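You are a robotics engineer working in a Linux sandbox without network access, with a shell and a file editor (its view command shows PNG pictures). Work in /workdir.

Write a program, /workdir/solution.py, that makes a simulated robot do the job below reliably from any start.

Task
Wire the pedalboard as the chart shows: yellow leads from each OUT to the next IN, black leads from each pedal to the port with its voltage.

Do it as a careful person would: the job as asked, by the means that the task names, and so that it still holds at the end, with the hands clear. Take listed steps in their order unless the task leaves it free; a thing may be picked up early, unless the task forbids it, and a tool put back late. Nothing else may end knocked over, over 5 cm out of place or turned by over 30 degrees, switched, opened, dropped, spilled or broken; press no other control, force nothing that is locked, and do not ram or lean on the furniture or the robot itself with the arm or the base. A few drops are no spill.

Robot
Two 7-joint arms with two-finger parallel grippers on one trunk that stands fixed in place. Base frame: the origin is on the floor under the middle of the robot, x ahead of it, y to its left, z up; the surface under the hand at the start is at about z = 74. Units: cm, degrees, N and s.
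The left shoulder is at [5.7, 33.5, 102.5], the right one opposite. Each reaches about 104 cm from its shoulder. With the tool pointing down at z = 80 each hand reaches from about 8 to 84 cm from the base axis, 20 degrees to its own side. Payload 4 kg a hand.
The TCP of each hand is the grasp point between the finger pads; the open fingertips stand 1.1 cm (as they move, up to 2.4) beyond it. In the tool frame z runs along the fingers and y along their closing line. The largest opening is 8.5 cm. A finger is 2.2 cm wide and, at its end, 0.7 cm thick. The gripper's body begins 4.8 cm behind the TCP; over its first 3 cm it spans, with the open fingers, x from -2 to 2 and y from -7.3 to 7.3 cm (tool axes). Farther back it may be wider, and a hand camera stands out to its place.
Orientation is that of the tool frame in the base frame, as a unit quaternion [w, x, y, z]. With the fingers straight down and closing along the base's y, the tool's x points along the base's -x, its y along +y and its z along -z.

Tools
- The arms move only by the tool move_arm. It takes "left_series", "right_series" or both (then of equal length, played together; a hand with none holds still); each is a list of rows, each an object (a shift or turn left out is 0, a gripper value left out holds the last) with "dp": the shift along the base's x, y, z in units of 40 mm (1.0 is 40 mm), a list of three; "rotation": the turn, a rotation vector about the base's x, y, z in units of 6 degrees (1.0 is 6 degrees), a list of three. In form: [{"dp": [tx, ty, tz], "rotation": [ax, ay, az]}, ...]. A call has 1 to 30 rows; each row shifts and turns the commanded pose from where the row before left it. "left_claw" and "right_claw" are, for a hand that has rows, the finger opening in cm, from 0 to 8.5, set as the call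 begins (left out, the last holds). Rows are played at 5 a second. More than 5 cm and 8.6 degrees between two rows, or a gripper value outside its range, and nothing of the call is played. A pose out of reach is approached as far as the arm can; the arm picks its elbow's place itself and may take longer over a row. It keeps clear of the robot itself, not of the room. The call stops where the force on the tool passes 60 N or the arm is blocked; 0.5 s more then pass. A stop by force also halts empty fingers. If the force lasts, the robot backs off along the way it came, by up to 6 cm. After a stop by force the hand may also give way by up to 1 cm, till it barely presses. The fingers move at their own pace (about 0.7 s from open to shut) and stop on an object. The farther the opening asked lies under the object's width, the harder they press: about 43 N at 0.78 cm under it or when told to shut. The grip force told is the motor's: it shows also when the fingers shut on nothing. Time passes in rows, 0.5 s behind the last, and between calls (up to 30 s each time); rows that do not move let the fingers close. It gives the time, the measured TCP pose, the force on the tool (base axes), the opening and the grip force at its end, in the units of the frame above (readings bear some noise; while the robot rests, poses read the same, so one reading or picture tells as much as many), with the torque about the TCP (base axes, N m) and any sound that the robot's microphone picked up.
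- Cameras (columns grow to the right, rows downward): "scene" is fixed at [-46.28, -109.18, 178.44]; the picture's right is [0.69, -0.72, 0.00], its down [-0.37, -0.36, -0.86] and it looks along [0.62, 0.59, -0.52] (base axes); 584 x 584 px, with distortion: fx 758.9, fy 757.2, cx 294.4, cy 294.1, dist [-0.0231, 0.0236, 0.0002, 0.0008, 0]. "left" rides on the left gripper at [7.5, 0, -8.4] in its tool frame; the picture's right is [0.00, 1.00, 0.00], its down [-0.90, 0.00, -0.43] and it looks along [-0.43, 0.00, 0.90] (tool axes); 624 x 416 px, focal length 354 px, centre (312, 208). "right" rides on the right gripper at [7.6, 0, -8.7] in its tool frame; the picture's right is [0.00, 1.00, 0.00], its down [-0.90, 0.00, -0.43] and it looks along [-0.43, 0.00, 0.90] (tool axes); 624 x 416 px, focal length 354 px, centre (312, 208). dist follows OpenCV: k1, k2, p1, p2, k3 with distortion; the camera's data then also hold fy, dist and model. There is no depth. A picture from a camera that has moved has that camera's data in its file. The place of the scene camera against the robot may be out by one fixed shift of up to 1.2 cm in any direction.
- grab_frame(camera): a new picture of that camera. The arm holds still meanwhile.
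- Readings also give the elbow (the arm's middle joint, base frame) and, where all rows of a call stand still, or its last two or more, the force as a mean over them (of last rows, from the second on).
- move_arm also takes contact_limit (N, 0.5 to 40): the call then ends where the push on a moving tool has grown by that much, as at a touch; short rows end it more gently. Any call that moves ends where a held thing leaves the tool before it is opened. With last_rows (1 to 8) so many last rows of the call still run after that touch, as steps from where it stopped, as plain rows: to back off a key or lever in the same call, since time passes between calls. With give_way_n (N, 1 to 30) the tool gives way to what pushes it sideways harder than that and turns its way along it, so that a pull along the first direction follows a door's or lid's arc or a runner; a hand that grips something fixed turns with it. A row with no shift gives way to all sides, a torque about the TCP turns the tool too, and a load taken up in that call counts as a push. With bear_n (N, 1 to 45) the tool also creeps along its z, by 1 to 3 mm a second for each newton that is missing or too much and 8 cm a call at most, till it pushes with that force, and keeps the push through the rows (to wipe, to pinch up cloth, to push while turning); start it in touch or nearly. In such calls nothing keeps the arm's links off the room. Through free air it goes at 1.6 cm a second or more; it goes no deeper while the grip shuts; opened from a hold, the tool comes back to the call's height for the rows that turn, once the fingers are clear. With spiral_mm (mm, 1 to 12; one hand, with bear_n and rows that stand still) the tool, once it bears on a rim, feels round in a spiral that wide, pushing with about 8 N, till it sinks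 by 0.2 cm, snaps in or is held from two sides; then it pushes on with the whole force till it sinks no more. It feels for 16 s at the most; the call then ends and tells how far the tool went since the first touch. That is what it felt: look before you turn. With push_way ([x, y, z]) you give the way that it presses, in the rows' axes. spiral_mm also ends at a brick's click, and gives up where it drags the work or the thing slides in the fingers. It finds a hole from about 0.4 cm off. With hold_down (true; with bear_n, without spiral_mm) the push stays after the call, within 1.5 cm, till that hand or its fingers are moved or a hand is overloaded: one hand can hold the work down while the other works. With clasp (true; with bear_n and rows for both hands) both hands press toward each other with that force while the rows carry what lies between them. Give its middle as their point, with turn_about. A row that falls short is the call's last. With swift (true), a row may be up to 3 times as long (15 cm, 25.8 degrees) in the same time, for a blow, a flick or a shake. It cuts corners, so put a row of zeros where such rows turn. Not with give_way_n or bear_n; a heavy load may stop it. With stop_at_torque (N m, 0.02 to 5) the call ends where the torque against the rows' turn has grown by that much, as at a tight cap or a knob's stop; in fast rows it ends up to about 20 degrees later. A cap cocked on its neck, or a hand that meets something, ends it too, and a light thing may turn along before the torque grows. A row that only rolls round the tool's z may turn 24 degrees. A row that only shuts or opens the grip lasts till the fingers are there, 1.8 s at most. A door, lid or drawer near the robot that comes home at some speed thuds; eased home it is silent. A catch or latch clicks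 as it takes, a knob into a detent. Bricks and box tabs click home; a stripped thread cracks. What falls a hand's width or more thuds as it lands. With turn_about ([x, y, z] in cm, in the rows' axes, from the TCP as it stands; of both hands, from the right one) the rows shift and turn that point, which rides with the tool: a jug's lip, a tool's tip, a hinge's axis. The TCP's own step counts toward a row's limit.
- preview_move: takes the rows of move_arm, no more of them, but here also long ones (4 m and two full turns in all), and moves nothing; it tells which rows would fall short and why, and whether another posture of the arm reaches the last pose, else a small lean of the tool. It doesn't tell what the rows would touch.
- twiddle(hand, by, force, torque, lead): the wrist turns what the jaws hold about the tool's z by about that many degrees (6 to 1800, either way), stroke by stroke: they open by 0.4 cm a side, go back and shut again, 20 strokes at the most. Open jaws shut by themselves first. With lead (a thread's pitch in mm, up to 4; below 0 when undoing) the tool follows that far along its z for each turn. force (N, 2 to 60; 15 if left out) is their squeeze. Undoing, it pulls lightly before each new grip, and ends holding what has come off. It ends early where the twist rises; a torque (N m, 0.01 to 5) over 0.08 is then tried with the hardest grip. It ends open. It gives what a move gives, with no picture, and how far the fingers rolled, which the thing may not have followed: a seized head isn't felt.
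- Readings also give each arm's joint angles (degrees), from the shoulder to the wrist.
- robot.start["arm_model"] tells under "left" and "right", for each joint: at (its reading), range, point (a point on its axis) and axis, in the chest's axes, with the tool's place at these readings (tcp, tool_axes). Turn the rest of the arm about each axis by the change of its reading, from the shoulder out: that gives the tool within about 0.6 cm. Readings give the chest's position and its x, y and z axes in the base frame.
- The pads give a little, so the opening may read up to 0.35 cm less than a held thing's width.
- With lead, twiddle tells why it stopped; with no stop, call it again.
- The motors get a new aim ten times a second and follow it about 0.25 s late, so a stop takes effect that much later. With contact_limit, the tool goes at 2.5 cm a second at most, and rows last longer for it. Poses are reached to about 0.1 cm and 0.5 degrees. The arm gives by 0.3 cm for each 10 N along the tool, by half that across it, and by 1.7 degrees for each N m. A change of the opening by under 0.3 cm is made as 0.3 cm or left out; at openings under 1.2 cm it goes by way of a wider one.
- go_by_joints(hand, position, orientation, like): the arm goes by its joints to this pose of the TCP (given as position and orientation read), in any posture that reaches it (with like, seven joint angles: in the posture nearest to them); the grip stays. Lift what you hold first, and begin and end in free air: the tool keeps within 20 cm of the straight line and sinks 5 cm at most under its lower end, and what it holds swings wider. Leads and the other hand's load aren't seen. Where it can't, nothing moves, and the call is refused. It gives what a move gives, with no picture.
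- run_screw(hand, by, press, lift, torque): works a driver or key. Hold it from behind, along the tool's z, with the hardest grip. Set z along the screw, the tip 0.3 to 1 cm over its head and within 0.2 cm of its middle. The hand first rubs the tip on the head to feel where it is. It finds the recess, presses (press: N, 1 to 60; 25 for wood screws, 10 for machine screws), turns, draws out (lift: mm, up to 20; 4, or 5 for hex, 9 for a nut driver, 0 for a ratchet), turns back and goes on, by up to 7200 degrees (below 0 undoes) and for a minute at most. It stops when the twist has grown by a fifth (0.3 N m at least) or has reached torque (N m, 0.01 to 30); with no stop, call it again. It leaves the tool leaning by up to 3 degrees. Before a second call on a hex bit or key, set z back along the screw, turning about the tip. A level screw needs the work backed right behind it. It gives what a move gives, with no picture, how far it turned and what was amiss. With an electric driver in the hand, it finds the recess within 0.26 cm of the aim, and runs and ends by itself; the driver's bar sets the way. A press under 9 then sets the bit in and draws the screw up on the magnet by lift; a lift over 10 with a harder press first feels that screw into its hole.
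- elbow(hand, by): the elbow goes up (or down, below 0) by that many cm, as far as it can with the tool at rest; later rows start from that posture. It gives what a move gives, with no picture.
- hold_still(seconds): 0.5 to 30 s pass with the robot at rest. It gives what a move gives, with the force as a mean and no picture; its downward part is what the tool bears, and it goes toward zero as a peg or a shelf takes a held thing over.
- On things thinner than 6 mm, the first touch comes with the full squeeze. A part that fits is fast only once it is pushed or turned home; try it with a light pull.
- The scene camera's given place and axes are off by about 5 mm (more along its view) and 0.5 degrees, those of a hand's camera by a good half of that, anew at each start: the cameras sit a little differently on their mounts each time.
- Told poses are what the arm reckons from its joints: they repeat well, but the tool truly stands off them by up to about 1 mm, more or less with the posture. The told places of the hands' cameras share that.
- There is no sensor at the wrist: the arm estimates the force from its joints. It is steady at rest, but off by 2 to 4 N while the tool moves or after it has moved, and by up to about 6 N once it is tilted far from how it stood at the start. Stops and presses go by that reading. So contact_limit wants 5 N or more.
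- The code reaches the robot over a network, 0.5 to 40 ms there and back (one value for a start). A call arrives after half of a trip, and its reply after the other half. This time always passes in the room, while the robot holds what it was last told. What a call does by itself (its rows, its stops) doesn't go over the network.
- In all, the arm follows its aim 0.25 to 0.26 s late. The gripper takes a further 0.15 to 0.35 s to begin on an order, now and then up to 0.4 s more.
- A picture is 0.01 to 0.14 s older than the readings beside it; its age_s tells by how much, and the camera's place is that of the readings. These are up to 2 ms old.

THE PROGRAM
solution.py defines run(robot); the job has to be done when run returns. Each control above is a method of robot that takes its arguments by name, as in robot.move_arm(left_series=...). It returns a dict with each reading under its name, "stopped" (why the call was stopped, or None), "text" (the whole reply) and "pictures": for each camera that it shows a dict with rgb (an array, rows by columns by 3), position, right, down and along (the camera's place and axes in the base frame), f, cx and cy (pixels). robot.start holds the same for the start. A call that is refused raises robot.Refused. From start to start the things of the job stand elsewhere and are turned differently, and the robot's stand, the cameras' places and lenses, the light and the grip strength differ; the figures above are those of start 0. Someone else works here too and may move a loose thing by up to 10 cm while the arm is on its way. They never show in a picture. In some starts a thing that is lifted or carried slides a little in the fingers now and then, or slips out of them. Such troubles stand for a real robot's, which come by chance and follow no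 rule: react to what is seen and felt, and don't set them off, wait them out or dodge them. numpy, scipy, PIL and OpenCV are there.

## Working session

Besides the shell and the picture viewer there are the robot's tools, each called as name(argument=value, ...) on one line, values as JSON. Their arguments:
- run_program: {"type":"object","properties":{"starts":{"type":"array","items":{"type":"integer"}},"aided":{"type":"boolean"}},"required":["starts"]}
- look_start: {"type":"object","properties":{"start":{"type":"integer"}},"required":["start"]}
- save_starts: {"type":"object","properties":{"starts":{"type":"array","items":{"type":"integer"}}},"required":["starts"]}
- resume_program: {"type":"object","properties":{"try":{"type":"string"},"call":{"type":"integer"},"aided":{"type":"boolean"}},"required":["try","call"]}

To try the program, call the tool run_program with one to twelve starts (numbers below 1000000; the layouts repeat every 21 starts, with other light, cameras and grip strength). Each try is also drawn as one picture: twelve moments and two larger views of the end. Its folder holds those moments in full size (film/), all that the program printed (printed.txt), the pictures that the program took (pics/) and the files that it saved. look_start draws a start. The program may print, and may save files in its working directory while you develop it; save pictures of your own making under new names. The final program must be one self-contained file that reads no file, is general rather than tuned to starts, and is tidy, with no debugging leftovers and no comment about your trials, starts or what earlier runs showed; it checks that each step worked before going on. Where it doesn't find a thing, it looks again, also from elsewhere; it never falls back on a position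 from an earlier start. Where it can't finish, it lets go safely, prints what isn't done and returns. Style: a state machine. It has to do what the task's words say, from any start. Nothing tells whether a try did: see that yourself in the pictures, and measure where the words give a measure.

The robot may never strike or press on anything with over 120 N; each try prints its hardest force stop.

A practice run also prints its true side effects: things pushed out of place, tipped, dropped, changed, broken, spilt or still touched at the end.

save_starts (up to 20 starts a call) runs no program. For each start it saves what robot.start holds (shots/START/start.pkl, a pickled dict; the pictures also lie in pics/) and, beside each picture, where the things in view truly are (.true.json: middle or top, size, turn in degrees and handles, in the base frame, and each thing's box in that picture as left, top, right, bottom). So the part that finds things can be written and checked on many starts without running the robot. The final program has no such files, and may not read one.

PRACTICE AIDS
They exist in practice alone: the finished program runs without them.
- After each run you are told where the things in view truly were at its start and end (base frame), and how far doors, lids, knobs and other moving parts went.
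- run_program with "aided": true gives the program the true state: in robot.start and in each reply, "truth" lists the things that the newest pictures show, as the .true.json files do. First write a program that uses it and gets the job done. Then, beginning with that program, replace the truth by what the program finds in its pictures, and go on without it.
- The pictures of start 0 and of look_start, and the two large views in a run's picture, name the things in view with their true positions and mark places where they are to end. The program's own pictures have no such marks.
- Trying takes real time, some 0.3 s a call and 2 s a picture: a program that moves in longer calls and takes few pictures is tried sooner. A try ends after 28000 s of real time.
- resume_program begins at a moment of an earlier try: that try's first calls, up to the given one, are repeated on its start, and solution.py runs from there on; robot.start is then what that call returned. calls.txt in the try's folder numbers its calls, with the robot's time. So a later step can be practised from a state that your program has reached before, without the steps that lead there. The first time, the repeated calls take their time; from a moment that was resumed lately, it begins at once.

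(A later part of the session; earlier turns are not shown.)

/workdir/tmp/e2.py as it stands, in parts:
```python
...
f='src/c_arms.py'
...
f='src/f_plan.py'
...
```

View /workdir/tmp/v1.png

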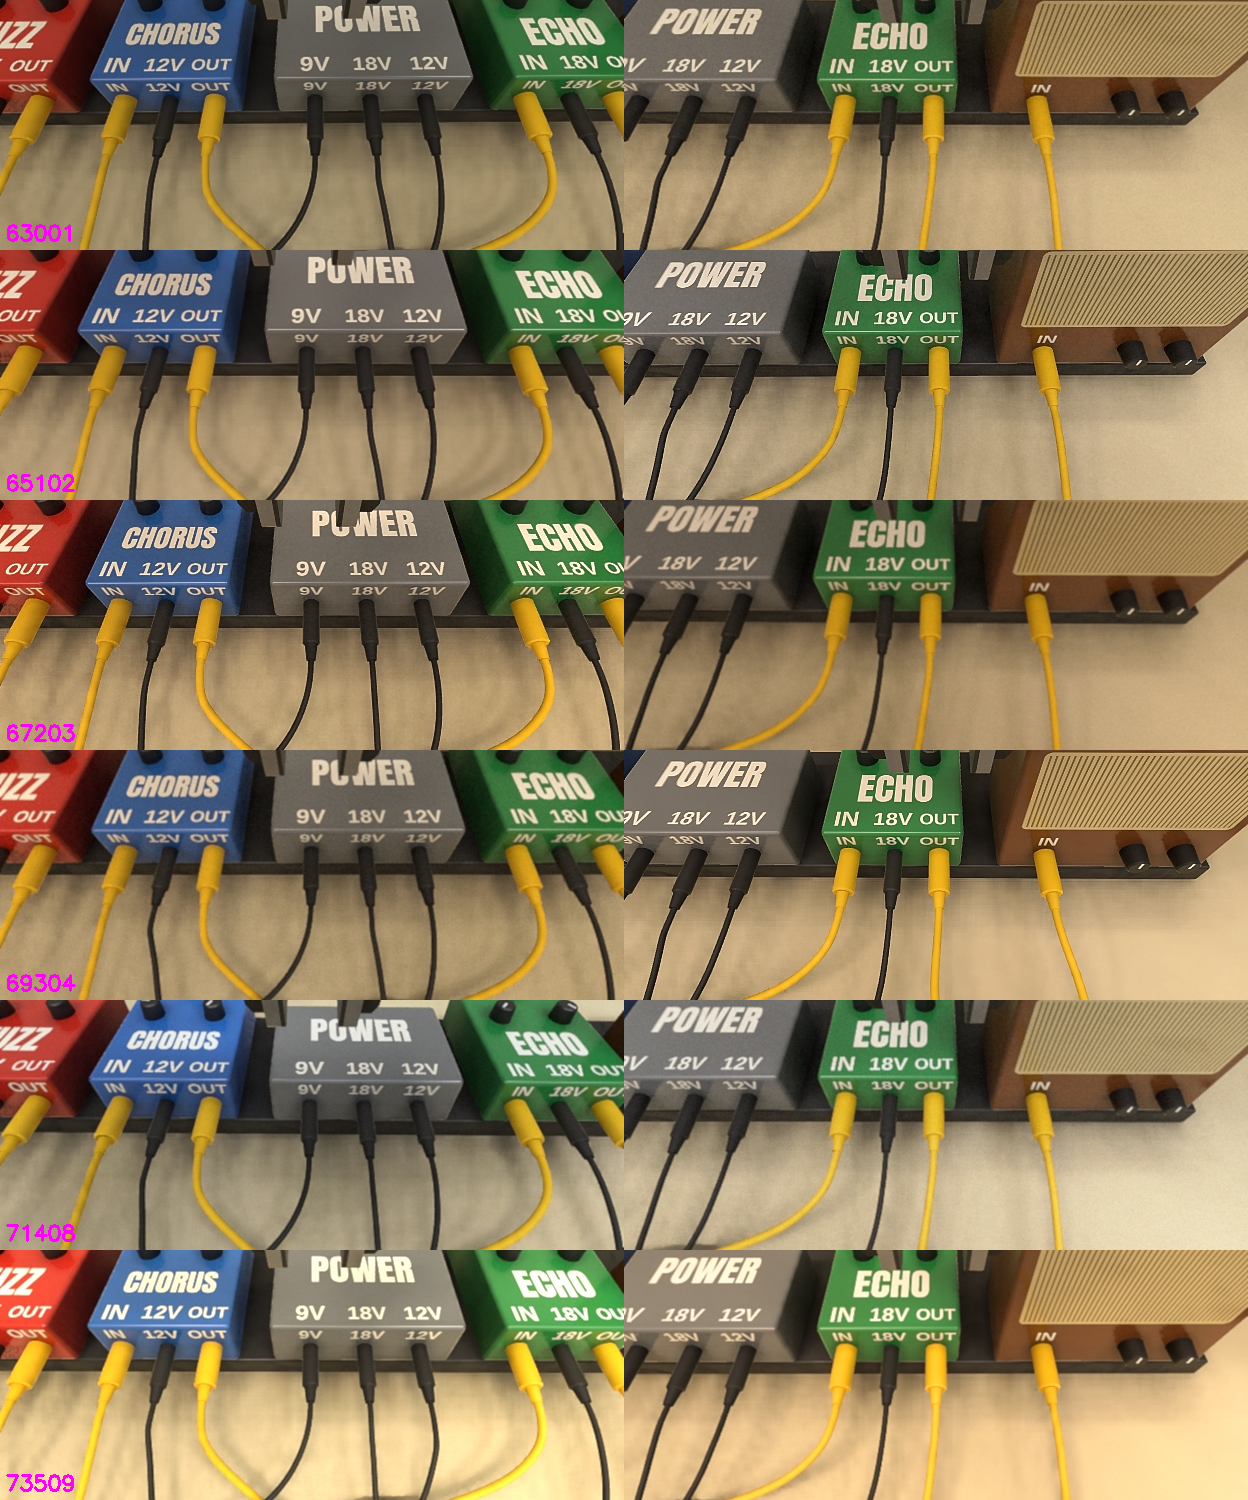

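View /workdir/tmp/v2.png

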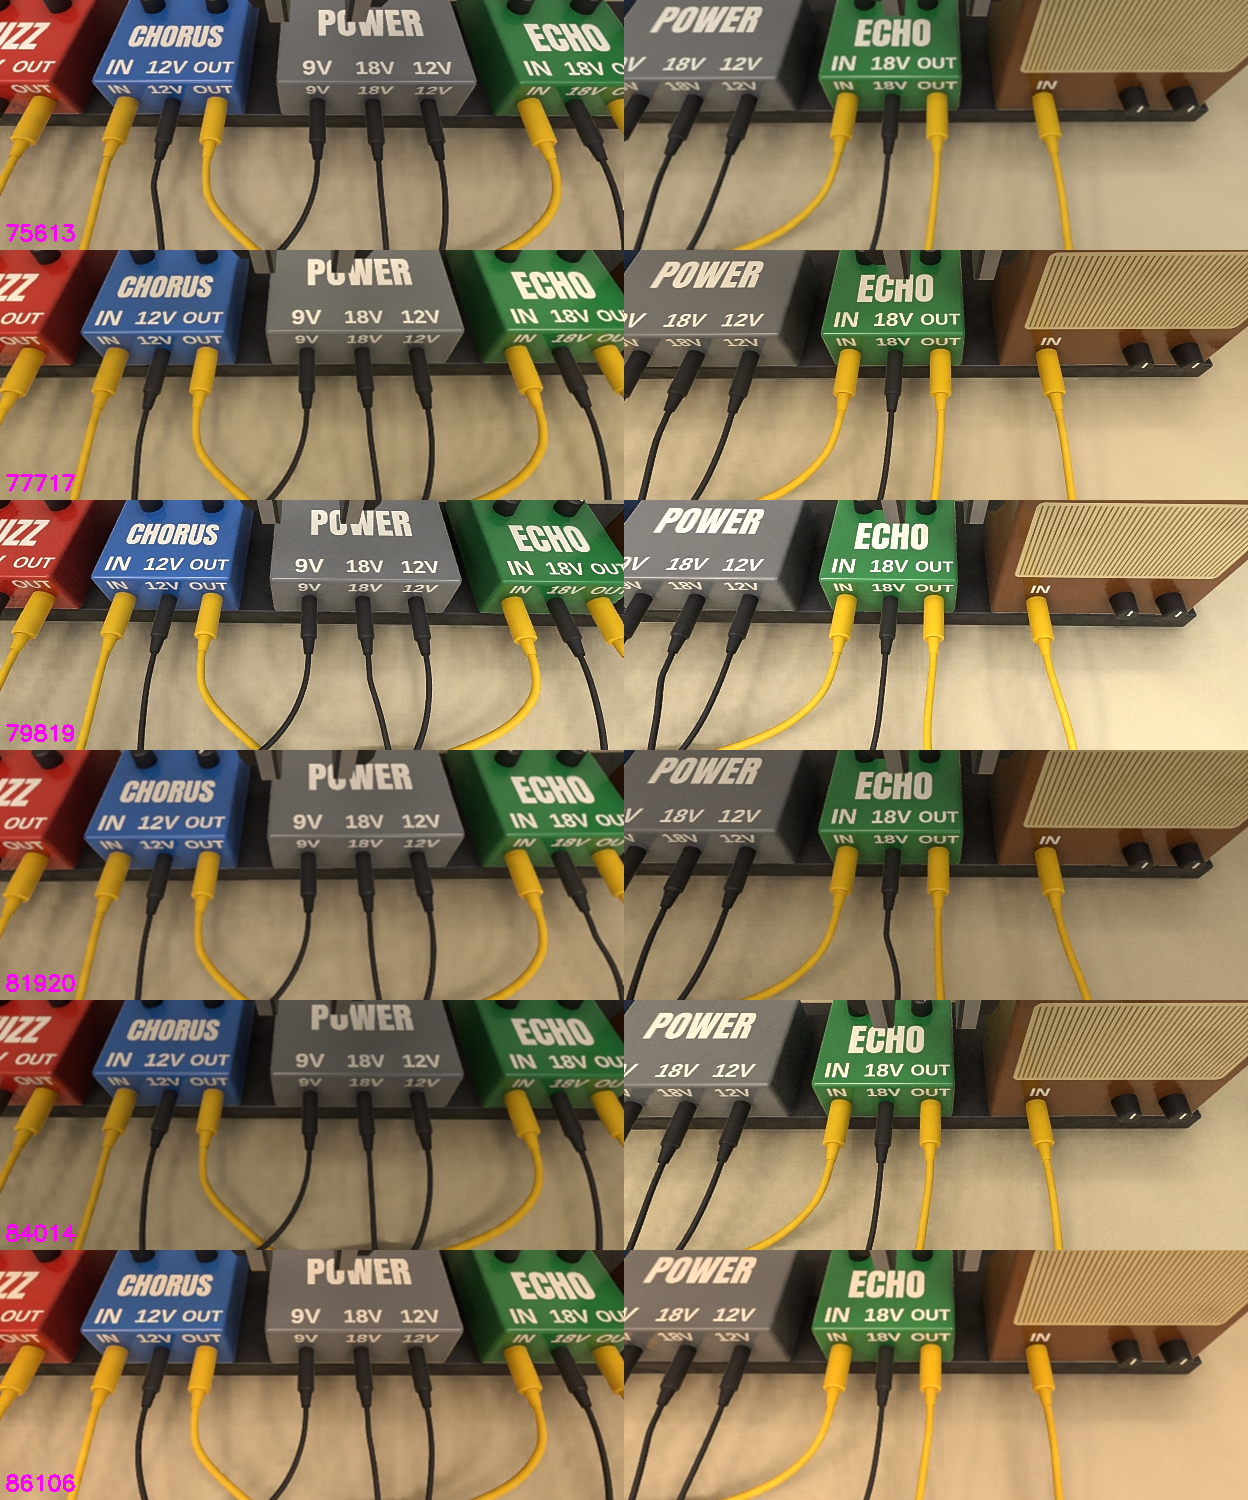

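```bash
cd /workdir && python3 - <<'E'
import glob,cv2,numpy as np
P=sorted((f for f in glob.glob('runs/033_start71408/pics/*.png') if 'scene' not in f),key=lambda f:int(f.split('/')[-1].split('_')[0]))
cv2.imwrite('tmp/v.png',np.hstack([cv2.imread(P[i])[::-1,::-1] for i in (-14,-2)]))
E
cmp solution.py runs/033_start86106/solution.py && echo "solution.py is the file that was tried"
```

```text
solution.py is the file that was tried
```

View /workdir/tmp/v.png

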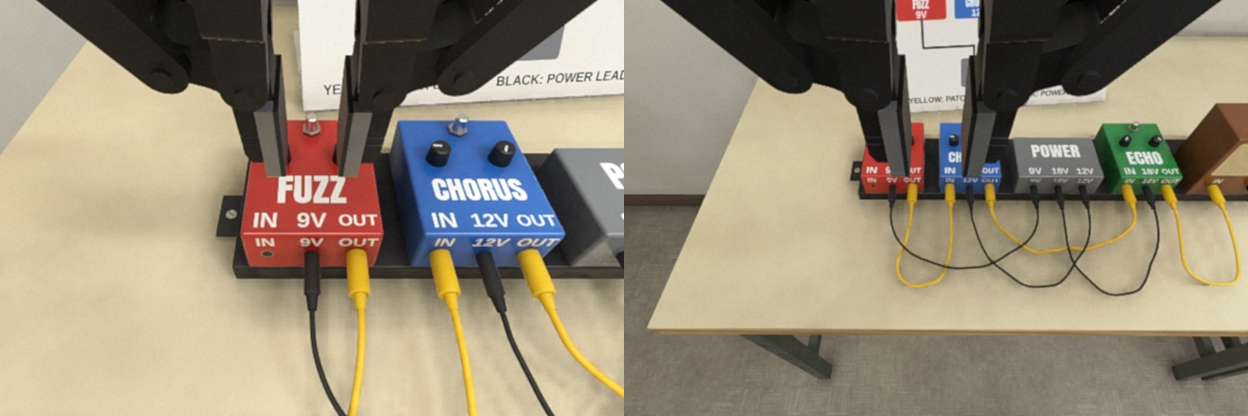

